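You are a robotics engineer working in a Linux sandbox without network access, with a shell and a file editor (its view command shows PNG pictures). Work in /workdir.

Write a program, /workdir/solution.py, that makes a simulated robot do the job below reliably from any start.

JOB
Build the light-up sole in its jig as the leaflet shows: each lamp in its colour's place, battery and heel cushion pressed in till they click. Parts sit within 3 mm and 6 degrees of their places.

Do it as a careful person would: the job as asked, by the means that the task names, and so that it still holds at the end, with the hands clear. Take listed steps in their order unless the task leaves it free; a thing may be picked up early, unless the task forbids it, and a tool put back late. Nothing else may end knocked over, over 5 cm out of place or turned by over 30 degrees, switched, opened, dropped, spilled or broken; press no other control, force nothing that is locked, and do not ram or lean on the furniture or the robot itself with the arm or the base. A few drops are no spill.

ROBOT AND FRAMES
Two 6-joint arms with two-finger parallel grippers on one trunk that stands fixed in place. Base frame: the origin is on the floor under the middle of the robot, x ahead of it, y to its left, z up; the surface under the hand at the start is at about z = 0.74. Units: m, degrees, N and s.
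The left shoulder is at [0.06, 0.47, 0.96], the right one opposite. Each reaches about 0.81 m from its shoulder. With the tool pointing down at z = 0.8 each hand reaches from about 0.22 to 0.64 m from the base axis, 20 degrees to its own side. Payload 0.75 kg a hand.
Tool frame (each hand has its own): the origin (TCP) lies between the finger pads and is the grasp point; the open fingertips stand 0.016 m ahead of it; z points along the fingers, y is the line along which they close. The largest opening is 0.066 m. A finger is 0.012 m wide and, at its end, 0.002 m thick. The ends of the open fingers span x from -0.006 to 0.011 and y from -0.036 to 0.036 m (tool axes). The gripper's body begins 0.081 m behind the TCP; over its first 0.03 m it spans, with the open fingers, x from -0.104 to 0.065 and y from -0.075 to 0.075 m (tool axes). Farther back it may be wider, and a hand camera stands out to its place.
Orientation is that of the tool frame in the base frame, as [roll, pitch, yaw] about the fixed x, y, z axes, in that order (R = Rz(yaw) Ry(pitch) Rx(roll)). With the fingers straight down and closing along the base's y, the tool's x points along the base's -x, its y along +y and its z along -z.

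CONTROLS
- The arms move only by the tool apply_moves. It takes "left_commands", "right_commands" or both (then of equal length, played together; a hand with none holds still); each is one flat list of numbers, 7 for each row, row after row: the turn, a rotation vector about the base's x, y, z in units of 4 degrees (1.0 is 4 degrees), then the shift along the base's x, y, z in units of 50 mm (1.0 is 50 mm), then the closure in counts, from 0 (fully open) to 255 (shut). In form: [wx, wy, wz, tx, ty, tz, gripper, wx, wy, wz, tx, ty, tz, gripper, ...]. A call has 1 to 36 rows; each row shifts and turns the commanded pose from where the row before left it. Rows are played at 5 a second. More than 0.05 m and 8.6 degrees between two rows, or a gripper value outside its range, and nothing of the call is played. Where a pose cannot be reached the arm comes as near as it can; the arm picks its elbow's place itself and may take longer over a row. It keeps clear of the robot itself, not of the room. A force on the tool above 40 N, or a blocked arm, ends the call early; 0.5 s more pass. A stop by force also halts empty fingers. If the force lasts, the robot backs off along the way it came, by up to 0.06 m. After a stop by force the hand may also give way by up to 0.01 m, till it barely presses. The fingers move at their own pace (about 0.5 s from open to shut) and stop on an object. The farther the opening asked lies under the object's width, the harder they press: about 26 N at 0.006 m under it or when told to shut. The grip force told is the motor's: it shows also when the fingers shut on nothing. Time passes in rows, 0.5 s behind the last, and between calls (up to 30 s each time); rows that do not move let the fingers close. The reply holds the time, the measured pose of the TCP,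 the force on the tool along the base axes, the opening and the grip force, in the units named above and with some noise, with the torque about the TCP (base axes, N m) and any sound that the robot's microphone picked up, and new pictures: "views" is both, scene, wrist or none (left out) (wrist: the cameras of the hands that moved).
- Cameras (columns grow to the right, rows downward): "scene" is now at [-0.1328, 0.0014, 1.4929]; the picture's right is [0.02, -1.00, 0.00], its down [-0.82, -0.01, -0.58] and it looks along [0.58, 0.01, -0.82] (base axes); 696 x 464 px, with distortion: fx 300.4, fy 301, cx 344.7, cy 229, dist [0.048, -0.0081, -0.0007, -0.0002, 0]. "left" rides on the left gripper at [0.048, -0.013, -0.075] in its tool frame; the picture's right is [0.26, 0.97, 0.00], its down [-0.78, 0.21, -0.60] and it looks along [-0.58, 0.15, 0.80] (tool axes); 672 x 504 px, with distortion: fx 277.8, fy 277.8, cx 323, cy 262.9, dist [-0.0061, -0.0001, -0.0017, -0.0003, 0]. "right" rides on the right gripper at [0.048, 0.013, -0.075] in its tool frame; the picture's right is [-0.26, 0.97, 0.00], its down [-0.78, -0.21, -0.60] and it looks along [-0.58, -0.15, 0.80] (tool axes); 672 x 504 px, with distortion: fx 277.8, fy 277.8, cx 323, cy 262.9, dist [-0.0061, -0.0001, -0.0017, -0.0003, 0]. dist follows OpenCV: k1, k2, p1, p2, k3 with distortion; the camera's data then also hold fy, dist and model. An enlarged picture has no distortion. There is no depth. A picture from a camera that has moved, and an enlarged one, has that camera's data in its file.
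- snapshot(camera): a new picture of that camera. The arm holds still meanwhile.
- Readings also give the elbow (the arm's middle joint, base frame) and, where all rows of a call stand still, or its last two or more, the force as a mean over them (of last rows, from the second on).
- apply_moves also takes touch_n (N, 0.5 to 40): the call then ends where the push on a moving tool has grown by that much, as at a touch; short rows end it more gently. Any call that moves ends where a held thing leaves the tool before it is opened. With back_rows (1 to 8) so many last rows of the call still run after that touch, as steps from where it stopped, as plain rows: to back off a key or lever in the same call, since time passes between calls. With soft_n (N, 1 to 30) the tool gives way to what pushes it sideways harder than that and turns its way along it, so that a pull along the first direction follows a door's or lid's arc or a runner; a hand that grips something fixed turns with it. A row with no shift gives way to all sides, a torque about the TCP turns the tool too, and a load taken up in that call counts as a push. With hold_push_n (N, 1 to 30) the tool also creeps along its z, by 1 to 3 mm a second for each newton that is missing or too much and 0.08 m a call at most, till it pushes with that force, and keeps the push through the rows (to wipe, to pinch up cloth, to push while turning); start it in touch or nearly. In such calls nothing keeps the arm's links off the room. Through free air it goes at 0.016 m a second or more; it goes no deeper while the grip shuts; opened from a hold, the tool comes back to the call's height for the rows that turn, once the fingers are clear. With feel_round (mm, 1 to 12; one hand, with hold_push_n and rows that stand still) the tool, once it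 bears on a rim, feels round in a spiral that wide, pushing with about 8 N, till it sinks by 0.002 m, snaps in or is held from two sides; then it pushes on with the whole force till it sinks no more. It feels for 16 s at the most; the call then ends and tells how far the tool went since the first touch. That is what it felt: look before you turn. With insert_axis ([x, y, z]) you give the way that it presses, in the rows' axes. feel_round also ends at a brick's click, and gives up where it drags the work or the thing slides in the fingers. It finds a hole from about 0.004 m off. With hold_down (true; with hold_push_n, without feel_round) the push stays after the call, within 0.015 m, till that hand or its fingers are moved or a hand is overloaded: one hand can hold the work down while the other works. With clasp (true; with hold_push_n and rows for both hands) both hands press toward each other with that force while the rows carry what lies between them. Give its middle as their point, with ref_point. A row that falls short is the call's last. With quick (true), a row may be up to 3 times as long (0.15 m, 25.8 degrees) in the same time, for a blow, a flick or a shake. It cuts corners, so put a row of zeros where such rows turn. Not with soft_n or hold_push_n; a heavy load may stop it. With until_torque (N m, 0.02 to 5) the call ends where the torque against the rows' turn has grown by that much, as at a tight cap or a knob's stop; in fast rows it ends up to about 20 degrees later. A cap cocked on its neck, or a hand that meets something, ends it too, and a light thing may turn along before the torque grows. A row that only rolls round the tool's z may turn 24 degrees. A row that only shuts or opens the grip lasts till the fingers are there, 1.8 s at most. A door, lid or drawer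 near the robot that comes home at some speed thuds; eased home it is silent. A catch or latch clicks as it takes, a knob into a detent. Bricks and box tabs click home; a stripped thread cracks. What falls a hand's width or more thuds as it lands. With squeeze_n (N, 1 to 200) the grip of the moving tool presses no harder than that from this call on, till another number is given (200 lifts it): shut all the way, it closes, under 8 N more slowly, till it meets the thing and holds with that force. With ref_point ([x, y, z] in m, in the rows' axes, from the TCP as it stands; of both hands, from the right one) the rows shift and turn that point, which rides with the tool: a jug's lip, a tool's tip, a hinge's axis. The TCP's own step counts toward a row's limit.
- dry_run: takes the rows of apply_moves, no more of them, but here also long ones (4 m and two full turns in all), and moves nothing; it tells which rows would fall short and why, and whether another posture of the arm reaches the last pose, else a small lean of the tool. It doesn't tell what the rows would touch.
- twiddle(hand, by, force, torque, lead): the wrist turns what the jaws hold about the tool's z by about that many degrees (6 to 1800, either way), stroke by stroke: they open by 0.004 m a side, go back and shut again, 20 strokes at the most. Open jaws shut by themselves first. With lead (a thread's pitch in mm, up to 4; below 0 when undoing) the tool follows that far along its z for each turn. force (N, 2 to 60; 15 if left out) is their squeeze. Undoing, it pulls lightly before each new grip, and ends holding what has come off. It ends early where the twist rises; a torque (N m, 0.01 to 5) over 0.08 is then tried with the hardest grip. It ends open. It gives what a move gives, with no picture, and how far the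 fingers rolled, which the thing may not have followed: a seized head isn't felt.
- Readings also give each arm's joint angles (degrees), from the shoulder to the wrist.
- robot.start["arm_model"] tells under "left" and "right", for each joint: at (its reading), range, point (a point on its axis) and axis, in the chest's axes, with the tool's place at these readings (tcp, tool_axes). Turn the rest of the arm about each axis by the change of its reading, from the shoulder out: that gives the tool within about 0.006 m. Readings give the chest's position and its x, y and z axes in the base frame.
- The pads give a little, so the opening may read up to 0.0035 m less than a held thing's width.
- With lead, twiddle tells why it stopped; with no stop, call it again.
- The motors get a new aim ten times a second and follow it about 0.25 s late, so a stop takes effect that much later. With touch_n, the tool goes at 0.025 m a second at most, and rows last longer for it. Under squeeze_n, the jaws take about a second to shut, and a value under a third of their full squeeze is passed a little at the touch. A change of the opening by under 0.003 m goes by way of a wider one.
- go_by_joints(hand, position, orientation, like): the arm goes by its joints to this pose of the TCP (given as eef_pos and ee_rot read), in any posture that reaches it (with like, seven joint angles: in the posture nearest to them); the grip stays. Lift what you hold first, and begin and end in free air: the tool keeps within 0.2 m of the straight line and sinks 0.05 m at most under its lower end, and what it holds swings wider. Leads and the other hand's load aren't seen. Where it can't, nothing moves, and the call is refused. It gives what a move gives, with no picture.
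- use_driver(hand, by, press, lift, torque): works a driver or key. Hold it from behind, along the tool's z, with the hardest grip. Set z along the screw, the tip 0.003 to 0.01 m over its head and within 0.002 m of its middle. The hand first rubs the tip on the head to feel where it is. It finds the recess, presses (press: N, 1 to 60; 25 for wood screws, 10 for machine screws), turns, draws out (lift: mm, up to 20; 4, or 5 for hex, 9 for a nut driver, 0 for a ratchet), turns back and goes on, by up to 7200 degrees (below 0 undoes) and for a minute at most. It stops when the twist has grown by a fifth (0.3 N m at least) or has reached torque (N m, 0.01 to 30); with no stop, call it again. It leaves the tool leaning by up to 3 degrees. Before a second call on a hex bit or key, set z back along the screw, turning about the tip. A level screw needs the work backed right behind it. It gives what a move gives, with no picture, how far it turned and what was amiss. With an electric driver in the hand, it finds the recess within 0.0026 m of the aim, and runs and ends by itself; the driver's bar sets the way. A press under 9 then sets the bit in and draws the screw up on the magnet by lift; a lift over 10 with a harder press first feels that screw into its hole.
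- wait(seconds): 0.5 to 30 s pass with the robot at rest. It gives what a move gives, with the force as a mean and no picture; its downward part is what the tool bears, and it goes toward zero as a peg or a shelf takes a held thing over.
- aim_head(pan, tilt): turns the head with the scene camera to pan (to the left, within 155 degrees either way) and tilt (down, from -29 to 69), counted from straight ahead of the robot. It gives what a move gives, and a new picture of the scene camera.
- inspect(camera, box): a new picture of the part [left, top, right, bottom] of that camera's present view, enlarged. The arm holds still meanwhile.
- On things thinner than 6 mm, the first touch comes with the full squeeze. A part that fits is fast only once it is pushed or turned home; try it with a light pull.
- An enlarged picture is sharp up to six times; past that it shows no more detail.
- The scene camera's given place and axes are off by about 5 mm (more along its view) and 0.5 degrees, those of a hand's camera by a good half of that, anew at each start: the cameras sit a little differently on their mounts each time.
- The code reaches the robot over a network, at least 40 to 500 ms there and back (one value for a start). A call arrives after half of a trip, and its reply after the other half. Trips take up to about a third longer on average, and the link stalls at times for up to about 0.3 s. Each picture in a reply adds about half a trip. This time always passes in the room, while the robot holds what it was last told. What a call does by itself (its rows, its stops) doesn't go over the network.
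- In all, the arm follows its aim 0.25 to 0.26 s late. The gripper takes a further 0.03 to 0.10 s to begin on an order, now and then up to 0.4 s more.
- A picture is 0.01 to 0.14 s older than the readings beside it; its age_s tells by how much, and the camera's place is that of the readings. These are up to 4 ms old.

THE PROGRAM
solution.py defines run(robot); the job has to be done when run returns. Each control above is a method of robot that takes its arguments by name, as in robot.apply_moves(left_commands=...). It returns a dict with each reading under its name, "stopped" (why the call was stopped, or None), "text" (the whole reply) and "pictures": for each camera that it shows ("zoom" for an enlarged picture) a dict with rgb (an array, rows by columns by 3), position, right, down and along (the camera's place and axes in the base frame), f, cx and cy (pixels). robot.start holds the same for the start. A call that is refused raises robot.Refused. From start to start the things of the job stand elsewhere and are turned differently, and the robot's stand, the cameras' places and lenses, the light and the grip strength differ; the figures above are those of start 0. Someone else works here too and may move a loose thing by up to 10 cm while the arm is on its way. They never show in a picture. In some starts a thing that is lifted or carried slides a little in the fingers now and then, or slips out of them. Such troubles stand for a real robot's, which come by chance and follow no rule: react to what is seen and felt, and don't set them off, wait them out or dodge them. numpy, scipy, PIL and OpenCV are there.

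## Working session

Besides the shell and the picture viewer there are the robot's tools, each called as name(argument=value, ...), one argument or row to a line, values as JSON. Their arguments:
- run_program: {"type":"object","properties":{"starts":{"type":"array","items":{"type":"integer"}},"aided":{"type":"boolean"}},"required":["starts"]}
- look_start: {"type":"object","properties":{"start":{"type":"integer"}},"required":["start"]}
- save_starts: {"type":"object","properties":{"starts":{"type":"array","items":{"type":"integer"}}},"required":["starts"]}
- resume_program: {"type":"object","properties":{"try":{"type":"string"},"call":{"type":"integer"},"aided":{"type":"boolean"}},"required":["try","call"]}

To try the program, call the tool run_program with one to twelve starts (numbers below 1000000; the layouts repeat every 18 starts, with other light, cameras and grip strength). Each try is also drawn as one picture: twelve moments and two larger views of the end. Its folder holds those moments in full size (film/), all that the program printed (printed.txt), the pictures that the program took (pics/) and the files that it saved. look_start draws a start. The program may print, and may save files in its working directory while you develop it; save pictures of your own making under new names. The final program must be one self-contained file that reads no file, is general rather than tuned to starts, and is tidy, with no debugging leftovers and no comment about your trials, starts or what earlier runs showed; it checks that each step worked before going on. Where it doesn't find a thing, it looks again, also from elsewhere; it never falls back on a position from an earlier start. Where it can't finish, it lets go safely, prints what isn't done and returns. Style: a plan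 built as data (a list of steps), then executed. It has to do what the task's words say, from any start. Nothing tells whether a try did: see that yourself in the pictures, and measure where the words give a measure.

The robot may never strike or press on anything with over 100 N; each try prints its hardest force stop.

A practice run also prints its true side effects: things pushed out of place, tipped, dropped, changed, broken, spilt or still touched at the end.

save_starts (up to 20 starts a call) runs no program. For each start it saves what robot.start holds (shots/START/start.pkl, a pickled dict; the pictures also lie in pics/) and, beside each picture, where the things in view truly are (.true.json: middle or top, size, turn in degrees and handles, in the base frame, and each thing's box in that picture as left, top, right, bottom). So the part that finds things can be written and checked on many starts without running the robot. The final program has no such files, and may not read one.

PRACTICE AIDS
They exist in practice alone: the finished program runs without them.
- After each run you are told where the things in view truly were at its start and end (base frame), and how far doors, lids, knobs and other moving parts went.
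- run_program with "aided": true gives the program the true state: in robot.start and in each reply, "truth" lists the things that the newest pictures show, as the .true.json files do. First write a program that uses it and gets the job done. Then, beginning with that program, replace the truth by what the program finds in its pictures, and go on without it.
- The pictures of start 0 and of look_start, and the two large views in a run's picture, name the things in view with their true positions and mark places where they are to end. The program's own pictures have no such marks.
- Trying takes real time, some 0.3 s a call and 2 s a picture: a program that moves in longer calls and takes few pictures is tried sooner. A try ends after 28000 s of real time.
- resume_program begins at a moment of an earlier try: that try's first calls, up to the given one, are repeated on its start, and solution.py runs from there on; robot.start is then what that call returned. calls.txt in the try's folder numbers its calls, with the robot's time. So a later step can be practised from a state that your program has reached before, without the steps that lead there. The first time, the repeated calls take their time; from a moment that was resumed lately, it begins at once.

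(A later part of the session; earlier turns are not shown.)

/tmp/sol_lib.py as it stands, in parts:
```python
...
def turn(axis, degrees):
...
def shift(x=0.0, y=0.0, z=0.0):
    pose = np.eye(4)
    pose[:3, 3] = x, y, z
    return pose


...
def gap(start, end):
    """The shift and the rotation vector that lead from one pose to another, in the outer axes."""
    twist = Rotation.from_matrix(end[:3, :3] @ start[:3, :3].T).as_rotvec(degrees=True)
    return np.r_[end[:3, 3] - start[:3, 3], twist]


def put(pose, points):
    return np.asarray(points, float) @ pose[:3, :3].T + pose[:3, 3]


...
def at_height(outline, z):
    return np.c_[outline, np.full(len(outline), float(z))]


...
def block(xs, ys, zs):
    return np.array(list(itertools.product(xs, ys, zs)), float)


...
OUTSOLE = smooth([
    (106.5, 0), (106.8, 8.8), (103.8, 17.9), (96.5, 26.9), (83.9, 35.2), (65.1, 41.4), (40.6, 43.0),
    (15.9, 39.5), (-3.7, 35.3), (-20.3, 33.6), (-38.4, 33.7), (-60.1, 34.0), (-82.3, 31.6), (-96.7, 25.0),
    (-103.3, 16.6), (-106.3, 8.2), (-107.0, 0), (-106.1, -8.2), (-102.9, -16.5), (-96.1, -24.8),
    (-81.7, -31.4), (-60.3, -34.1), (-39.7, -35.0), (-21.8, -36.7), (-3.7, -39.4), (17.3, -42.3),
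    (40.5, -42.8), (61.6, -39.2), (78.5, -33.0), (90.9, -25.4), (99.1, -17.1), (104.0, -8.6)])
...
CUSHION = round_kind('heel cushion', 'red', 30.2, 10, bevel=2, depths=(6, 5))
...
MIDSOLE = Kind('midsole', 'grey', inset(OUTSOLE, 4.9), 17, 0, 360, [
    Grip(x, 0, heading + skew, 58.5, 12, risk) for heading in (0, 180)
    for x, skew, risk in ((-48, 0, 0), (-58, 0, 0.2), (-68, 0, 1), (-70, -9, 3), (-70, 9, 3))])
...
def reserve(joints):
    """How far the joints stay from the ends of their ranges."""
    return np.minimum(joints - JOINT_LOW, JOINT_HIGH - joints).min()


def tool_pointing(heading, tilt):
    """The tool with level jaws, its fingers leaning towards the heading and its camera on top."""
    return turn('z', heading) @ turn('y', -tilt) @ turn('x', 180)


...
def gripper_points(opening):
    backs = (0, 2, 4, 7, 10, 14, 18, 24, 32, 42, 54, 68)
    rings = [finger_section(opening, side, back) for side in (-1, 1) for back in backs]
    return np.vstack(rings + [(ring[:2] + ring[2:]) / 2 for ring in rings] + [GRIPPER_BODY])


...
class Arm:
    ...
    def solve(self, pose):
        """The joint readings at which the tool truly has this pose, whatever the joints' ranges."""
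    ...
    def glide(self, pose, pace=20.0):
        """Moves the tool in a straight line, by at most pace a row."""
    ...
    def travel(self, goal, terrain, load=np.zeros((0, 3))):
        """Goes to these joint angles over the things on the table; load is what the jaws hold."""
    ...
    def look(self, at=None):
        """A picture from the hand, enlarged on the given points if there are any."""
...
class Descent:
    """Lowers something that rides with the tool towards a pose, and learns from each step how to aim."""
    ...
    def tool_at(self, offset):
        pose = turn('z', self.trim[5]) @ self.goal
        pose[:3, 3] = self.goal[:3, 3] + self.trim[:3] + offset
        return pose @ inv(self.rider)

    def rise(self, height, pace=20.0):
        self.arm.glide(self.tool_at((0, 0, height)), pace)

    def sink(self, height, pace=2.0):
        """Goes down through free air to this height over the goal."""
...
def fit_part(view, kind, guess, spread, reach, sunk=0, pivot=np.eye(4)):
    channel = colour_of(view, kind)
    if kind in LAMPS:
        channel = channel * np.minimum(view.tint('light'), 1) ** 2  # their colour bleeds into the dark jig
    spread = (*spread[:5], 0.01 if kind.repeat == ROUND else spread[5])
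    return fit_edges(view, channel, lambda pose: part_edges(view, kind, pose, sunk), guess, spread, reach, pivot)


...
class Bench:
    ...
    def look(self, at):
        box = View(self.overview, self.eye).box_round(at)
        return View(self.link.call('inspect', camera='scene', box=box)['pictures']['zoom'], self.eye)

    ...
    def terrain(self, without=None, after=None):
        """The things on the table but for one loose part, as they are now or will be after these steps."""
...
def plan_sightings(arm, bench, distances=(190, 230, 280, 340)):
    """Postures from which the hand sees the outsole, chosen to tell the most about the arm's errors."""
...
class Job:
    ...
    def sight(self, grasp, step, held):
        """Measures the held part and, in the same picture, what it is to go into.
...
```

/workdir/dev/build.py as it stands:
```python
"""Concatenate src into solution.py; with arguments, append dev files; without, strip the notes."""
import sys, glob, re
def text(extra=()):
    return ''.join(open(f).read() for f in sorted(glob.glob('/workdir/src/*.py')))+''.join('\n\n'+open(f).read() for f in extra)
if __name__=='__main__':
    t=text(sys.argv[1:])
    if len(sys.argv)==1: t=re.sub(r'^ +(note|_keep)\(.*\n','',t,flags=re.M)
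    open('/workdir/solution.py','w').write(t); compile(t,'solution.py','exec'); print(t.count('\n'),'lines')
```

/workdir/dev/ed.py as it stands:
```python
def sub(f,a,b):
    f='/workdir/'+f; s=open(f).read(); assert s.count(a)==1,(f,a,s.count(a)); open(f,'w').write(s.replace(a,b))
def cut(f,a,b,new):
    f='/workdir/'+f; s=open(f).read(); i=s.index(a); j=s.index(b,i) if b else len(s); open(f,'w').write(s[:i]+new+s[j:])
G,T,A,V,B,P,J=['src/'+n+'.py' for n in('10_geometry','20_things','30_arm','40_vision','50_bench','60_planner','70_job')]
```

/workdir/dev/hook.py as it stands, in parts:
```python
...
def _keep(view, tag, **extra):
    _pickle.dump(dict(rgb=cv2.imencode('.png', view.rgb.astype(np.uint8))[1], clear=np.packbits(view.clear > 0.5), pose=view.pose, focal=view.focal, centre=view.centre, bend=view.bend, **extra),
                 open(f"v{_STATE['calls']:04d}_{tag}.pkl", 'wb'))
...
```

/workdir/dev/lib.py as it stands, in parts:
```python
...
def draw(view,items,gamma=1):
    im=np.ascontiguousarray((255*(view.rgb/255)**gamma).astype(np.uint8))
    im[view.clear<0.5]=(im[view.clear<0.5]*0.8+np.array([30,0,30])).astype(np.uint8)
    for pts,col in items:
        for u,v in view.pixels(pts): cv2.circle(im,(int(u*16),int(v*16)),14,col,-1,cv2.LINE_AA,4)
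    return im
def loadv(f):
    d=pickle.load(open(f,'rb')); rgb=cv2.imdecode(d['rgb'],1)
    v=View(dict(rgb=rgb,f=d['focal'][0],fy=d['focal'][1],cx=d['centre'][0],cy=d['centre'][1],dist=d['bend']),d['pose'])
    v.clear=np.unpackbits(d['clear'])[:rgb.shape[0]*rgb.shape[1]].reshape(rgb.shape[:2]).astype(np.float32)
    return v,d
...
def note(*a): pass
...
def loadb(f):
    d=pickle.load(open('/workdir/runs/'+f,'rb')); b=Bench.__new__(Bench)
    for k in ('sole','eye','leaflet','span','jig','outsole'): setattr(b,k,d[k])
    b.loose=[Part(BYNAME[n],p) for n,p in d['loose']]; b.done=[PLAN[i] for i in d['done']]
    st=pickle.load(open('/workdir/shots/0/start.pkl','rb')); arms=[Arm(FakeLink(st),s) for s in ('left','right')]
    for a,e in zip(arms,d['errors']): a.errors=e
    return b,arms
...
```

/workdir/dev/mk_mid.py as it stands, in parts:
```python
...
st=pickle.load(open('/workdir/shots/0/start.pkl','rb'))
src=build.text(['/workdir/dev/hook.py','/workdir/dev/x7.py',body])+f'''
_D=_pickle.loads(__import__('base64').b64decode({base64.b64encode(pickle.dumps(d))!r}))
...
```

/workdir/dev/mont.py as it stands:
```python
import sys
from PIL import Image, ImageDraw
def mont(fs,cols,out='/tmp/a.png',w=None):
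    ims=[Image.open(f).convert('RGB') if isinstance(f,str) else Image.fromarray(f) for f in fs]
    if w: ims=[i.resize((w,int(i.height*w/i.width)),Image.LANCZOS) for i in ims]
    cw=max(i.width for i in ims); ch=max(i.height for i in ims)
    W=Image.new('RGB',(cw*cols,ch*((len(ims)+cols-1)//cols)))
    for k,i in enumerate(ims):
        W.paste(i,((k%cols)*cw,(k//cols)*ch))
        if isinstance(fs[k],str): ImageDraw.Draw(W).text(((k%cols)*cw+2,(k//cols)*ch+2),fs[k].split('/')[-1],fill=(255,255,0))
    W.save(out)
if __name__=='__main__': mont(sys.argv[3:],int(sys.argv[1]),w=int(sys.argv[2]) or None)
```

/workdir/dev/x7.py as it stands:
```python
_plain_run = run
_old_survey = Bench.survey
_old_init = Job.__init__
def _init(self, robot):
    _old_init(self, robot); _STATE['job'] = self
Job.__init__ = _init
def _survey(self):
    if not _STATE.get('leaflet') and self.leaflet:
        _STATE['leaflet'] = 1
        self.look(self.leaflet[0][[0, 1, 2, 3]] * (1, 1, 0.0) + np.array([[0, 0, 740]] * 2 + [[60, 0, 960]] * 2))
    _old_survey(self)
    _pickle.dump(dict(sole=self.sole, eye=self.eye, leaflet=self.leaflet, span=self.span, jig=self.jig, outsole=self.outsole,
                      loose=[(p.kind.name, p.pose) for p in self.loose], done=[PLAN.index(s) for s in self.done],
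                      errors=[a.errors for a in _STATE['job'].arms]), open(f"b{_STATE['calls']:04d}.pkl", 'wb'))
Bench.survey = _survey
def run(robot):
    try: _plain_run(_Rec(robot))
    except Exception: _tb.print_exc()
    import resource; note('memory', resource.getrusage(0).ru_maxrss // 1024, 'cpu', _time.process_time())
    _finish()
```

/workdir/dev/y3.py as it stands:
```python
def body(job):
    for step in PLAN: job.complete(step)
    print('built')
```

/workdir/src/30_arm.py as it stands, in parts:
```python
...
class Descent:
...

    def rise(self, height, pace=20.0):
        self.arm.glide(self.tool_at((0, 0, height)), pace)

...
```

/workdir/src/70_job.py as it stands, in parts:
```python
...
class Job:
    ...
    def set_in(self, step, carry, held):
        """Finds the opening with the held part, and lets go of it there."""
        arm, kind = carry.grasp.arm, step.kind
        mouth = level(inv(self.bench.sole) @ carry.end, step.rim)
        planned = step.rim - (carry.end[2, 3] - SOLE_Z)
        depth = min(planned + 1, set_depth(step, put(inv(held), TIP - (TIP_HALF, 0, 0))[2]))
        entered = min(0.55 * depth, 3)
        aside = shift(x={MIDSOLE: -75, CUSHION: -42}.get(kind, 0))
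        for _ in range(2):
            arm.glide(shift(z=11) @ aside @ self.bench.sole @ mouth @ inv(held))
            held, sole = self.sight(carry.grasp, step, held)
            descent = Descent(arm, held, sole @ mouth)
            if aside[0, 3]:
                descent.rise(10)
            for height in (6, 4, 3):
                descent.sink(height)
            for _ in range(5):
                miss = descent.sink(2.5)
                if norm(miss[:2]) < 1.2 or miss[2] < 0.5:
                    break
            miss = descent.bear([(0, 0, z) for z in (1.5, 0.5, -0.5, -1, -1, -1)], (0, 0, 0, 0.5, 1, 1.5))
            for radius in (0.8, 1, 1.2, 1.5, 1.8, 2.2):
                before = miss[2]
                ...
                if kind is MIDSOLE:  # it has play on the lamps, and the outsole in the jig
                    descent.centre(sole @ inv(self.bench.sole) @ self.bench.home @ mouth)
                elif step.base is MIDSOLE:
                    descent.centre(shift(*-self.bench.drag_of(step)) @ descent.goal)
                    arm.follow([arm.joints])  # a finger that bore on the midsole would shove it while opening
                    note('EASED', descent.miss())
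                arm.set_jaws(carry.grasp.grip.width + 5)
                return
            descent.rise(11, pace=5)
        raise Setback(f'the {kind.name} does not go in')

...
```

```bash
cd /workdir/dev; cat lib.py; cat > y4.py <<'E'
def body(job):
    b=job.bench
    v=b.look(b.frame); _keep(v,'sc')
    v=b.look(put(b.sole, block((-115,0),(-50,50),[0,20]))); _keep(v,'sc')
    v=b.look(put(b.sole, block((0,115),(-50,50),[0,20]))); _keep(v,'sc')
    a=job.arms[0]
    a.look(); a.look(put(b.sole, block((-115,115),(-50,50),[0,20])))
    r=job.arms[1]
    for j in plan_sightings(r,b)[:0]: pass
    for heading,tilt,dist in ((70,65,200),(20,65,200),(120,60,220)):
        tool=tool_pointing(heading,tilt)
        tool=shift(*put(b.sole,(50,0,5))-put(tool@r.mount,dist*np.array([0,-0.39,0.92])))@tool
        j=r.solve(tool); note(j,reserve(j),tool[:3,3])
        if reserve(j)>0 and put(tool,gripper_points(66))[:,2].min()>790:
            r.travel(j,b.terrain()); r.look(put(b.sole, block((-115,115),(-50,50),[0,20])))
E
python3 mk_mid.py 050_start15 455 y4.py; sed -n 450,460p ../runs/050_start15/calls.txt | cut -c1-150
```

```text
import sys; sys.path.insert(0,'/workdir/dev')
import build, pickle, json, glob, time
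from mont import mont
open('/tmp/sol_lib.py','w').write(build.text())
exec(compile(build.text(),'/tmp/sol_lib.py','exec'))
np.set_printoptions(precision=2,suppress=True,linewidth=200)
def draw(view,items,gamma=1):
    im=np.ascontiguousarray((255*(view.rgb/255)**gamma).astype(np.uint8))
    im[view.clear<0.5]=(im[view.clear<0.5]*0.8+np.array([30,0,30])).astype(np.uint8)
    for pts,col in items:
        for u,v in view.pixels(pts): cv2.circle(im,(int(u*16),int(v*16)),14,col,-1,cv2.LINE_AA,4)
    return im
def loadv(f):
    d=pickle.load(open(f,'rb')); rgb=cv2.imdecode(d['rgb'],1)
    v=View(dict(rgb=rgb,f=d['focal'][0],fy=d['focal'][1],cx=d['centre'][0],cy=d['centre'][1],dist=d['bend']),d['pose'])
    v.clear=np.unpackbits(d['clear'])[:rgb.shape[0]*rgb.shape[1]].reshape(rgb.shape[:2]).astype(np.float32)
    return v,d
BYNAME={s.kind.name:s.kind for s in PLAN}
def note(*a): pass
class FakeLink:
    def __init__(s,start): s.readings=start
def joint_log(run,side,lo=0,hi=9999):
    """(call, aims before each row, measured joints)"""
    L=pickle.load(open(f'/workdir/runs/{run}/log.pkl','rb')); st=pickle.load(open('/workdir/shots/0/start.pkl','rb'))
    arm=Arm(FakeLink(st),side); pose=None; out=[]
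    for n,name,k,r in L:
        if 'left_eef_pos' in r: arm.link.readings=r
        if name=='go_by_joints' and k['hand']==side:
            pose=shift(*np.array(k['position'])*1e3); pose[:3,:3]=Rotation.from_euler('xyz',k['orientation'],degrees=True).as_matrix()
        if name=='apply_moves' and side+'_commands' in k and pose is not None:
            aims=[]
            for row in np.reshape(k[side+'_commands'],(-1,7)):
                p=pose[:3,3]+row[3:6]*50; pose=nudge(np.r_[0,0,0,row[:3]*4])@pose; pose[:3,3]=p
                if lo<=n<=hi: aims.append(arm.solve(pose))
            if r['stopped']: pose=arm.read_pose()
            if lo<=n<=hi: out.append((n,np.array(aims),arm.joints,r))
    return out
def loadb(f):
    d=pickle.load(open('/workdir/runs/'+f,'rb')); b=Bench.__new__(Bench)
    for k in ('sole','eye','leaflet','span','jig','outsole'): setattr(b,k,d[k])
    b.loose=[Part(BYNAME[n],p) for n,p in d['loose']]; b.done=[PLAN[i] for i in d['done']]
    st=pickle.load(open('/workdir/shots/0/start.pkl','rb')); arms=[Arm(FakeLink(st),s) for s in ('left','right')]
    for a,e in zip(arms,d['errors']): a.errors=e
    return b,arms
def options(b,arms,kind,poses,terrain,top=8,opening=None):
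    out=[]
    for g in grasps_of(kind,kind.grips,arms):
        for p in poses:
            tool=p@g.hold; j=g.arm.solve(tool); over=np.maximum(j-JOINT_HIGH,JOINT_LOW-j); placed=put(tool,gripper_points(opening or g.opening))
            c=terrain.clearance(placed); t=placed[:,2].min()-TABLE_Z
            out.append((max(over.max(),0)+max(.5-c,0)+max(1-t,0),g.arm.side,round(180-lean_of(g.hold)),g.risk,g.grip,round(yaw_of(p)),j,round(c,1),round(t,1)))
    for o in sorted(out,key=lambda o:o[0])[:top]: print(round(o[0],2),*o[1:4],tuple(o[4])[2:5],*o[5:])
450 866.0 s apply_moves
451 868.3 s apply_moves
452 870.6 s apply_moves
453 872.9 s apply_moves
454 875.2 s apply_moves
455 877.5 s apply_moves
456 879.3 s apply_moves
457 881.5 s apply_moves
458 881.9 s inspect
459 883.8 s apply_moves
460 891.8 s apply_moves
```

resume_program(
  try="050_start15",
  call=455,
)

```text
start 15: the program ran to its end; ended at 883 s after 9 calls; force stops 0; side effects: lit midsole is still touched; picture: runs/051_start15/film.png
truly, at the start (base frame, m): flasher module middle [0.439, 0.112, 0.745], turned -7.0 degrees; sole stiffener middle [0.474, 0.4, 0.747], turned -40.0 degrees; forefoot pad middle [0.427, 0.249, 0.747], turned -153.0 degrees; lamp capsule middle [0.348, -0.005, 0.747], turned 160.0 degrees; lamp capsule middle [0.672, 0.199, 0.747], turned 24.0 degrees; lamp capsule middle [0.329, 0.175, 0.747], turned -7.0 degrees; lamp capsule middle [0.383, 0.11, 0.747], turned -174.0 degrees; lamp capsule middle [0.401, -0.032, 0.747], turned 20.0 degrees; lamp capsule middle [0.647, 0.1, 0.747], turned -53.0 degrees; midsole middle [0.674, -0.166, 0.748], turned 28.0 degrees; flasher battery middle [0.558, 0.529, 0.745], turned -86.0 degrees; heel cushion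 middle [0.332, 0.411, 0.745], turned 39.0 degrees; outsole middle [0.555, 0.23, 0.755], turned -90.0 degrees
truly, at the end (base frame, m): flasher module middle [0.553, 0.3, 0.761], turned 91.0 degrees; midsole middle [0.555, 0.228, 0.782], turned -88.0 degrees; flasher battery middle [0.553, 0.3, 0.766], turned -88.0 degrees; heel cushion middle [0.332, 0.411, 0.745], turned 39.0 degrees; outsole middle [0.554, 0.229, 0.755], turned -89.0 degrees; leaflet middle [0.802, 0.26, 0.873], turned -87.0 degrees
Traceback (most recent call last):
  File "solution.py", line 1748, in run
    try: _plain_run(_Rec(robot))
         ~~~~~~~~~~^^^^^^^^^^^^^
  File "solution.py", line 1783, in _plain_run
    body(job)
    ~~~~^^^^^
  File "solution.py", line 1766, in body
    j=r.solve(tool); note(j,reserve(j),tool[:3,3])
                     ~~~~^^^^^^^^^^^^^^^^^^^^^^^^^
  File "solution.py", line 1704, in note
    if a[0] == 'SETBACK' and not isinstance(a[1], Setback): _tb.print_exc()
       ^^^^^^^^^^^^^^^^^
ValueError: The truth value of an array with more than one element is ambiguous. Use a.any() or a.all()
```

```bash
cd /workdir/dev; ls ../runs/051_start15 ../runs/051_start15/pics; python3 -c "
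from lib import *
ims=[]
for f in sorted(glob.glob('/workdir/runs/051_start15/v*.pkl')):
    if 'scene' in f: continue
    v,d=loadv(f); print(f,v.rgb.shape); ims.append(cv2.resize((255*(v.rgb/255)**.8).astype(np.uint8),(696,464)))
mont(ims[1:],2)
"
```

```text
../runs/051_start15:
calls.txt
film
film.png
log.pkl
notes.txt
pics
printed.txt
solution.py
v0004_scene.pkl
v0005_sc.pkl
v0005_scene.pkl
v0006_sc.pkl
v0006_scene.pkl
v0007_sc.pkl
v0007_scene.pkl
v0008_left.pkl
v0009_left.pkl

../runs/051_start15/pics:
508_left.json
508_left.png
509_right.json
509_right.png
510_scene.json
510_scene.png
511_zoom.json
511_zoom.png
512_zoom.json
512_zoom.png
513_zoom.json
513_zoom.png
514_zoom.json
514_zoom.png
515_left.json
515_left.png
516_zoom.json
516_zoom.png
/workdir/runs/051_start15/v0005_sc.pkl (460, 696, 3)
/workdir/runs/051_start15/v0006_sc.pkl (460, 696, 3)
/workdir/runs/051_start15/v0007_sc.pkl (460, 696, 3)
/workdir/runs/051_start15/v0008_left.pkl (504, 672, 3)
/workdir/runs/051_start15/v0009_left.pkl (506, 672, 3)
```

View /tmp/a.png

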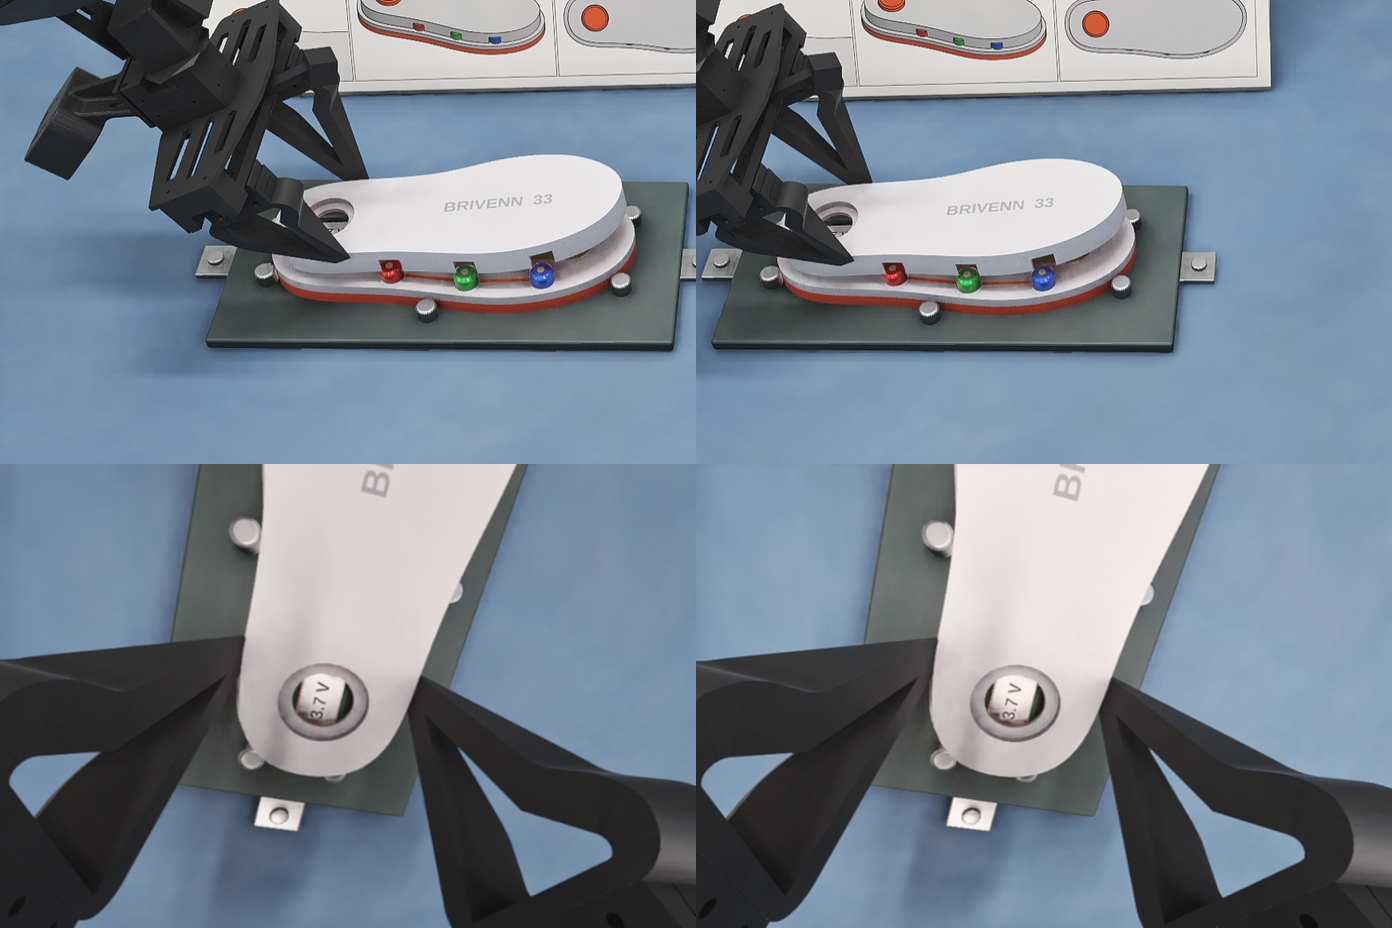

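```bash
cd /workdir/dev; cat > t71.py <<'E'
from lib import *
b,arms=loadb('050_start15/b0425.pkl')
ims=[]
for f in ('0005_sc','0006_sc','0007_sc'):
    v,d=loadv(f'/workdir/runs/051_start15/v{f}.pkl')
    g=b.sole@shift(-.5,0,11)
    for pitch in (0,-3,3):
        fit=fit_part(v,MIDSOLE,g@turn('y',pitch),(5,5,5,4,4,3),6); fit=fit_part(v,MIDSOLE,fit.pose,(5,5,5,4,4,3),2)
        print(f,pitch,fit.share,fit.count,gap(np.eye(4),inv(b.sole)@fit.pose))
    ims.append(draw(v,[(put(fit.pose,at_height(MIDSOLE.outline,17)),(255,0,0)),(put(fit.pose,at_height(MIDSOLE.outline,0)),(0,255,0)),(put(b.sole,at_height(OUTSOLE,0)),(255,255,0))]))
for f in ('0008_left','0009_left'):
    v,d=loadv(f'/workdir/runs/051_start15/v{f}.pkl')
    fit=fit_part(v,MIDSOLE,g,(5,5,5,4,4,3),6); fit=fit_part(v,MIDSOLE,fit.pose,(5,5,5,4,4,3),2)
    print(f,fit.share,fit.count,gap(np.eye(4),inv(b.sole)@fit.pose))
v,d=loadv('/workdir/runs/050_start15/v0439_hover.pkl')
print('held',gap(np.eye(4),inv(b.sole)@d['tool']@d['held']))
v2,d2=loadv(f'/workdir/runs/051_start15/v0009_left.pkl')
print('now by tool',gap(np.eye(4),inv(b.sole)@d2['tool']@d['held']))
ims.append(draw(v,[]))
mont([cv2.resize(i,(696,464)) for i in ims],2)
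E
python3 t71.py
```

```text
0005_sc 0 0.7754569190600522 297 [ 2.54  1.16 11.43  0.08 -4.81  1.53]
0005_sc -3 0.7754569190600522 297 [ 2.53  1.16 11.43  0.08 -4.81  1.53]
0005_sc 3 0.7728459530026109 296 [ 2.54  1.15 11.44  0.08 -4.81  1.53]
0006_sc 0 0.7754569190600522 297 [ 2.68  0.65 11.85  0.03 -4.8   1.53]
0006_sc -3 0.7754569190600522 297 [ 2.68  0.65 11.85  0.03 -4.8   1.53]
0006_sc 3 0.7754569190600522 297 [ 2.68  0.65 11.84  0.03 -4.8   1.53]
0007_sc 0 0.7702349869451697 295 [ 2.57  0.95 11.49  0.04 -4.77  1.56]
0007_sc -3 0.7702349869451697 295 [ 2.57  0.95 11.49  0.04 -4.77  1.56]
0007_sc 3 0.7702349869451697 295 [ 2.57  0.95 11.49  0.04 -4.77  1.56]
0008_left 0.937799043062201 196 [ 2.79  2.   12.39 -0.2  -4.4   1.89]
0009_left 0.9380952380952381 197 [ 2.72  1.96 12.3  -0.26 -4.27  1.88]
held [ -2.7  -72.82  20.61   0.39   0.11  -0.08]
now by tool [-1.65  0.65 12.23  0.58 -0.64  0.2 ]
```

View /tmp/a.png

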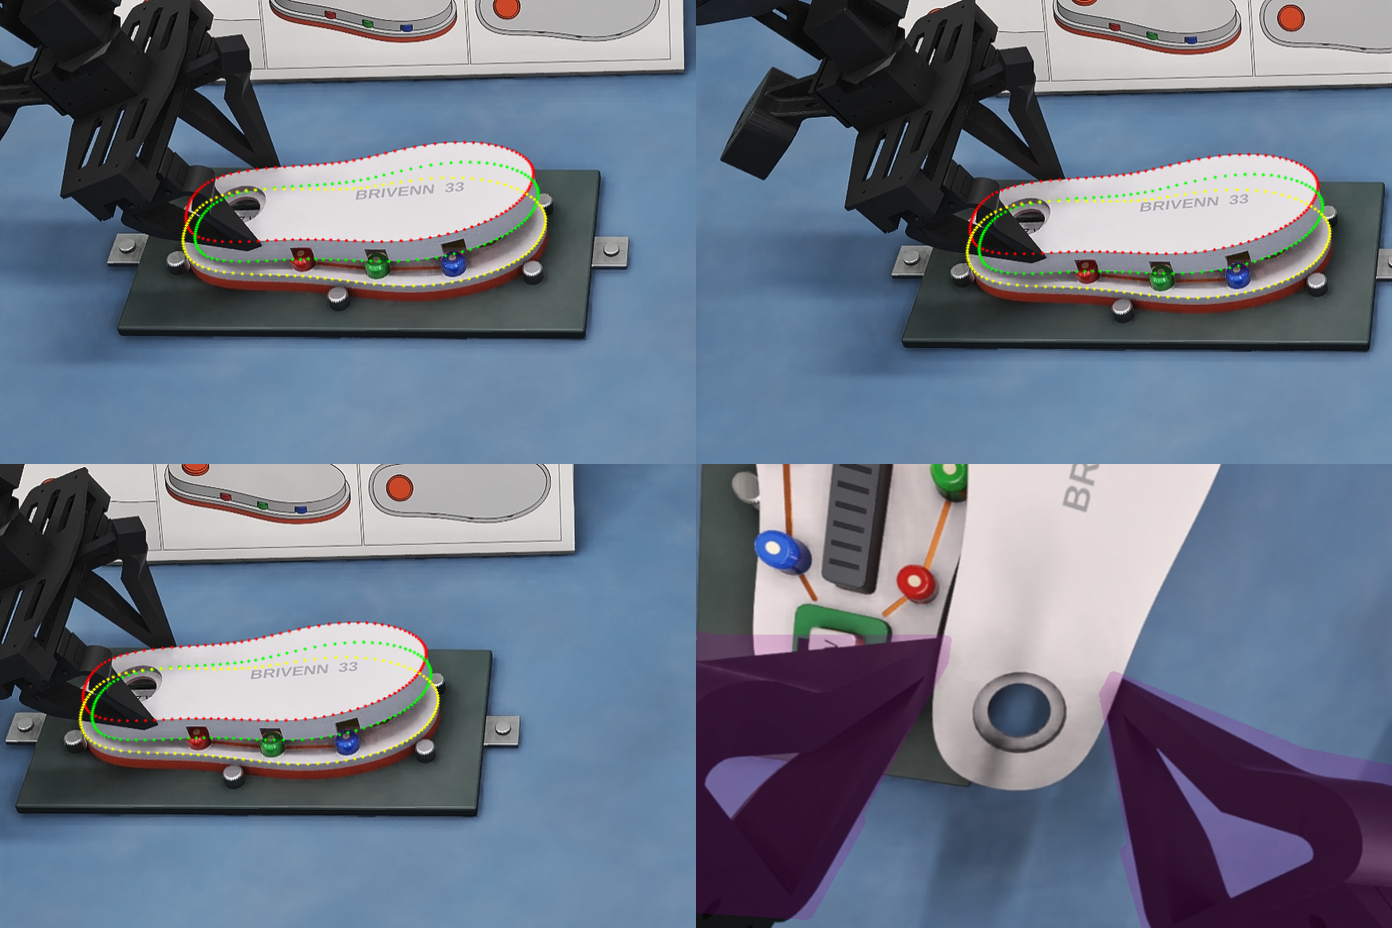

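```bash
cd /workdir; cat runs/0[2-5]*/printed.txt | sed 's/[0-9.]\+/N/g' | cut -c1-140 | sort | uniq -c | sort -rn | head -40; grep -l "left the tool\|slipped out" runs/0[2-5]*/printed.txt; ls -d runs/0[2-5]* | wc -l
```

```text
    110 The sole is builtN
     16 [N] SETBACK no green lamp is to be seen within reach
     14 [N] SETBACK no stiffener is to be seen within reach
     14 Looking again: no forefoot pad is to be seen within reachN
     11 Putting the midsole back: the midsole has slid in the fingersN
      8 Looking again: the jaws missed the batteryN
      8 Looking again: no red lamp is to be seen within reachN
      7 [N] STOP stopped in row N (right hand): the held thing left the tool; the commanded pose is now the measured one []
      6 [N] SETBACK the right arm was stopped: stopped in row N (right hand): the held thing left the tool; the commanded pose is now the measured o
      6 [N] SETBACK no forefoot pad is to be seen within reach
      6 Traceback (most recent call last):
      5 two steps done
      5 built
      5 [N] SETBACK the forefoot pad is no longer where it was
      5 [N] SETBACK the flasher module is no longer where it was
      5 Looking again: the stiffener has been movedN
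      5   File "solutionNpy", line N, in run
      4 [N] SETBACK the left arm cannot reach that far
      4 [N] SETBACK the fingers do not get round the green lamp
      4 [N] SETBACK the battery is no longer where it was
      4 [N] SETBACK no red lamp is within reach
      4 [N] SETBACK no midsole is within reach
      4 [N] SETBACK no blue lamp is within reach
      4 Looking again: the right arm was stopped in row N (right hand): the held thing left the tool; the commanded pose is now the measured oneN
      4 Looking again: the left arm was stopped in row N (left hand): the held thing left the tool; the commanded pose is now the measured oneN
      4 Looking again: the green lamp is no longer where it wasN
      4 ALL DONE [] {}
      4   File "solutionNpy", line N, in body
      4   File "solutionNpy", line N, in _plain_run
      4     ~~~~^^^^^
      4     try: _plain_run(_Rec(robot))
      4     body(job)
      4          ~~~~~~~~~~^^^^^^^^^^^^^
      3 [ N  N -N -N   N  N] [N N N]
      3 Looking again: the stiffener is no longer where it wasN
      3 Looking again: the forefoot pad is no longer where it wasN
      2 skip (-N, N) no hand can reach to press
      2 [N] SETBACK the stiffener is no longer where it was
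      2 Putting the blue lamp back: the blue lamp does not go inN
      2 N go_by_joints [N, N, N] [N, N, N] [N, N, -N] N None
runs/021_start26/printed.txt
runs/022_start26/printed.txt
runs/025_start30/printed.txt
runs/028_start69/printed.txt
runs/029_start81/printed.txt
runs/030_start98/printed.txt
runs/032_start123/printed.txt
runs/044_start128/printed.txt
156
```

```bash
cd /workdir; for r in 025_start30 028_start69 029_start81 030_start98 032_start123 044_start128; do echo "== $r"; grep -v "^\[" runs/$r/printed.txt | cut -c1-160; f=runs/$r/notes.txt; [ -f $f ] || f=runs/$r/printed.txt; grep -B8 -A22 "STOP stopped" $f | grep "PLAN\|STOP\|HEARD\|newcomer\|stray\|loose\|grip" | cut -c1-150; done
```

```text
== 025_start30
The sole is built.
[439] PLAN heel cushion left True 0.94 30.2 tilt 25.0 6 43.2 [369.53 194.78 740.  ] [ 28.85  29.56 116.68  50.85  30.45  79.64] [ 33.32  61.57  42.31 
[441] loose heel cushion 1.0 95 [-0.01  0.01 -0.07  0.02 -0.    0.  ] [-0.83 -0.15  0.  ]
[447] grip heel cushion 30.2 28.5 25.5
[450] STOP stopped in row 19 (left hand): the held thing left the tool; the commanded pose is now the measured one []
[456] PLAN heel cushion left False 4.08 30.2 tilt 18.0 6 43.2 [495.6   86.61 748.  ] [  45.04   53.38   62.56  -15.42   56.2  -113.28] [  51.12   48.6
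[459] stray heel cushion 1.0 111 [-0.92 -0.21  0.24 -0.51  0.67 -0.  ] [-0.78 -0.1   0.94]
[465] grip heel cushion 30.2 28.8 25.1
[477] PLAN heel cushion left True 1.36 30.2 tilt 18.0 6 43.2 [435.43  59.42 740.  ] [  47.95   45.32   80.79   -6.82   38.22 -152.85] [  41.29   62.41
[479] loose heel cushion 1.0 111 [ 0.   -0.    0.11 -0.01  0.08 -0.  ] [-1.32 -0.37 -0.  ]
[485] grip heel cushion 30.2 28.4 25.0
== 028_start69
Looking again: the stiffener has been moved.
Looking again: the stiffener has been moved.
Looking again: the stiffener has been moved.
Looking again: the stiffener has been moved.
Looking again: the stiffener has been moved.
Putting the red lamp back: the red lamp does not go in.
Looking again: the left arm was stopped in row 8 (left hand): the held thing left the tool; the commanded pose is now the measured one.
Looking again: the right arm was stopped in row 6 (right hand): the held thing left the tool; the commanded pose is now the measured one.
The sole is built.
[398] STOP stopped in row 8 (left hand): the held thing left the tool; the commanded pose is now the measured one []
[404] PLAN red lamp left True 1.37 14 tilt 18.0 9.5 27 [340.85  -1.03 740.  ] [  64.24   47.17   77.45  -20.64   44.11 -126.83] [  31.87   51.13   65.
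[406] loose red lamp 1.0 46 [-0.03 -0.06 -0.33 -0.    0.01 -0.  ] [ 1.02  0.87 -0.  ]
[414] grip red lamp 14 12.6 27.8
[586] grip midsole 58.5 57.9 26.8
[588] STOP stopped in row 6 (right hand): the held thing left the tool; the commanded pose is now the measured one []
[594] PLAN midsole right False 4.22 58.5 tilt 32.0 12 66.0 [ 662.37 -161.24  740.  ] [ 24.8   52.52  71.21   8.25  26.43 166.21] [38.4  59.3  56.97 30
[596] loose midsole 1.0 321 [-0.62  0.45 -1.08 -0.43  0.41  0.2 ]
[601] grip midsole 58.5 58.5 26.7
== 029_start81
Looking again: the right arm was stopped in row 6 (right hand): the held thing left the tool; the commanded pose is now the measured one.
Putting the midsole back: the midsole has slid in the fingers.
The sole is built.
[427] PLAN midsole right False 4.52 58.5 tilt 25.0 12 66.0 [ 660.62 -261.98  740.  ] [ 5.8  63.77 45.46 24.69 68.68 98.54] [ 62.78  58.3   56.66  -9.1
[429] loose midsole 1.0 277 [ 0.47 -1.85  0.82 -0.55  0.24 -0.01]
[434] grip midsole 58.5 57.7 32.8
[436] STOP stopped in row 6 (right hand): the held thing left the tool; the commanded pose is now the measured one []
[442] PLAN midsole right False 3.73 58.5 tilt 25.0 12 66.0 [ 655.59 -267.26  740.  ] [ 6.3  64.69 43.57 24.81 71.85 93.89] [ 59.5   59.65  53.9  -13.9
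[444] loose midsole 1.0 281 [ 0.37 -1.74  0.83 -0.49  0.21 -0.07]
[450] grip midsole 58.5 58.2 32.9
== 030_start98
Looking again: the right arm was stopped in row 6 (right hand): the held thing left the tool; the commanded pose is now the measured one.
Looking again: the left arm was stopped in row 6 (left hand): the held thing left the tool; the commanded pose is now the measured one.
The sole is built.
[405] grip midsole 58.5 58.6 32.1
[407] STOP stopped in row 6 (right hand): the held thing left the tool; the commanded pose is now the measured one []
[413] PLAN midsole right False 3.31 58.5 tilt 25.0 12 66.0 [ 573.36 -316.6   740.  ] [ 0.06 50.46 72.46 31.31 60.02 75.83] [ 57.65  59.98  52.85 -10.6
[415] loose midsole 1.0 279 [-0.7   1.11  0.67 -0.12  0.12  0.01]
[422] grip midsole 58.5 57.9 32.1
[435] PLAN midsole left True 0.36 58.5 tilt 25.0 12 66.0 [ 346.93 -139.45  740.  ] [ 56.38  55.11  63.06  20.14  43.57 138.37] [ 29.95  61.18  46.17  
[437] loose midsole 1.0 272 [ 0.22  0.19 -0.8   0.37  0.26  0.11]
[443] grip midsole 58.5 57.9 31.3
[445] STOP stopped in row 6 (left hand): the held thing left the tool; the commanded pose is now the measured one []
[451] PLAN midsole left True 0.95 58.5 tilt 32.0 12 66.0 [ 345.58 -133.    740.  ] [ 55.51  50.9   74.6   32.45  31.66 128.14] [ 27.94  59.13  52.84  
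[453] loose midsole 1.0 293 [ 0.25  0.45 -0.47  0.37  0.27  0.11]
[459] grip midsole 58.5 57.8 32.1
== 032_start123
Looking again: the left arm was stopped in row 9 (left hand): the held thing left the tool; the commanded pose is now the measured one.
Putting the blue lamp back: the blue lamp does not go in.
The sole is built.
[58] PLAN flasher module left True 0.97 34 tilt 25.0 5.5 47 [432.34 118.52 740.  ] [  50.75   40.47   93.98  -36.19   31.51 -112.97] [ 28.69  57.34  5
[61] loose flasher module 1.0 162 [-0.07 -0.14 -1.2   0.02  0.02  0.02] [-1.36  0.53  1.18]
[67] grip flasher module 34 32.7 30.4
[70] STOP stopped in row 9 (left hand): the held thing left the tool; the commanded pose is now the measured one []
[76] PLAN flasher module left True 1.93 34 tilt 18.0 5.5 47 [459.02 164.35 740.  ] [32.6  56.78 58.01 11.3  77.91 44.76] [12.78 45.28 77.27 18.52 56.2
[78] loose flasher module 0.95 154 [ 0.02  0.02 -0.1   0.15 -0.07  0.  ] [-3.18 -0.07  0.89]
[88] grip flasher module 34 32.8 29.6
== 044_start128
Looking again: the left arm was stopped in row 9 (left hand): the held thing left the tool; the commanded pose is now the measured one.
Looking again: the right arm was stopped in row 6 (right hand): the held thing left the tool; the commanded pose is now the measured one.
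Putting the midsole back: the midsole has slid in the fingers.
The sole is built.
[51] PLAN flasher module left True 0.79 34 tilt 25.0 5.5 47 [437.56  49.26 740.  ] [ 40.21  47.9   78.23  29.81  41.85 106.79] [20.35 48.91 71.93 28.8
[53] loose flasher module 1.0 162 [-0.04 -0.02  0.31  0.12  0.25  0.05] [-2.1  -0.08  2.86]
[59] grip flasher module 34 32.7 32.9
[62] STOP stopped in row 9 (left hand): the held thing left the tool; the commanded pose is now the measured one []
[88] PLAN stiffener left True 0.98 15 tilt 25.0 8 28 [400.54 411.38 740.  ] [ -5.41  29.56 116.96  32.21  46.17  47.12] [ 26.31  53.36  62.88  26.82  
[90] loose stiffener 1.0 139 [-0.01 -0.   -0.06  0.    0.    0.  ] [-0.09  1.01  1.09]
[96] grip stiffener 15 13.5 33.0
[382] grip midsole 58.5 57.7 33.5
[384] STOP stopped in row 6 (right hand): the held thing left the tool; the commanded pose is now the measured one []
[390] PLAN midsole right False 3.41 58.5 tilt 18.0 12 66.0 [ 560.8 -248.9  740. ] [ 22.87  62.33  45.91  -2.03  89.84 -18.99] [ 41.01  40.23  91.14  2
[392] loose midsole 1.0 383 [-1.33  0.45 -0.04 -0.22  0.1  -0.05]
[398] grip midsole 58.5 58.2 33.0
```

```bash
cd /workdir/dev; rm -rf /tmp/src_v8; cp -r ../src /tmp/src_v8; python3 - <<'E'
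from ed import *
sub(J,"""        aside = shift(x={MIDSOLE: -75, CUSHION: -42}.get(kind, 0))
        for _ in range(2):
            arm.glide(shift(z=11) @ aside @ self.bench.sole @ mouth @ inv(held))
            held, sole = self.sight(carry.grasp, step, held)
            descent = Descent(arm, held, sole @ mouth)
            if aside[0, 3]:
                descent.rise(10)
""","""        aside = {MIDSOLE: -75, CUSHION: -42}.get(kind, 0)  # these two would hide what they go into
        clear = 22 if kind is MIDSOLE else 11  # its ends dip far if it turns in the fingers
        for _ in range(2):
            arm.glide(shift(x=aside, z=clear) @ self.bench.sole @ mouth @ inv(held))
            held, sole = self.sight(carry.grasp, step, held)
            descent = Descent(arm, held, sole @ mouth)
            if aside:
                descent.rise(clear - 1)
            if kind is MIDSOLE:
                descent.sink(10)
""")
sub(J,"""            descent.rise(11, pace=5)
        raise""","""            arm.glide(shift(z=clear) @ arm.tool(), pace=5)
        raise""")
sub(A,"""    def rise(self, height, pace=20.0):
        self.arm.glide(self.tool_at((0, 0, height)), pace)""","""    def rise(self, height):
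        self.arm.glide(self.tool_at((0, 0, height)))""")
sub('dev/hook.py',"if a[0] == 'SETBACK' and","if isinstance(a[0], str) and a[0] == 'SETBACK' and")
E
grep -n "rise(.*pace" ../src/*; python3 mk_mid.py 050_start15 425 y3.py; sed -n 418,427p ../runs/050_start15/calls.txt
```

```text
418 802.0 s apply_moves
419 804.5 s apply_moves
420 806.8 s apply_moves
421 813.3 s apply_moves
422 814.4 s go_by_joints
423 814.7 s inspect
424 815.5 s inspect
425 816.1 s inspect
426 823.2 s apply_moves
427 823.5 s inspect
```

resume_program(
  try="050_start15",
  call=425,
)

```text
start 15: the program ran to its end; ended at 1161 s after 176 calls; force stops 0; side effects: none; picture: runs/052_start15/film.png
truly, at the start (base frame, m): flasher module middle [0.439, 0.112, 0.745], turned -7.0 degrees; sole stiffener middle [0.474, 0.4, 0.747], turned -40.0 degrees; forefoot pad middle [0.427, 0.249, 0.747], turned -153.0 degrees; lamp capsule middle [0.348, -0.005, 0.747], turned 160.0 degrees; lamp capsule middle [0.672, 0.199, 0.747], turned 24.0 degrees; lamp capsule middle [0.329, 0.175, 0.747], turned -7.0 degrees; lamp capsule middle [0.383, 0.11, 0.747], turned -174.0 degrees; lamp capsule middle [0.401, -0.032, 0.747], turned 20.0 degrees; lamp capsule middle [0.647, 0.1, 0.747], turned -53.0 degrees; midsole middle [0.674, -0.166, 0.748], turned 28.0 degrees; flasher battery middle [0.558, 0.529, 0.745], turned -86.0 degrees; heel cushion middle [0.332, 0.411, 0.745], turned 39.0 degrees; outsole middle [0.555, 0.23, 0.755], turned -90.0 degrees
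truly, at the end (base frame, m): lamp capsule middle [0.53, 0.261, 0.763], turned -171.0 degrees; lamp capsule middle [0.526, 0.173, 0.763], turned -31.0 degrees; lamp capsule middle [0.524, 0.217, 0.763], turned -13.0 degrees; midsole middle [0.555, 0.23, 0.77], turned -90.0 degrees; heel cushion middle [0.555, 0.301, 0.78], turned -20.0 degrees
Putting the midsole back: the midsole has slid in the fingers.
Putting the midsole back: the midsole has slid in the fingers.
built
```

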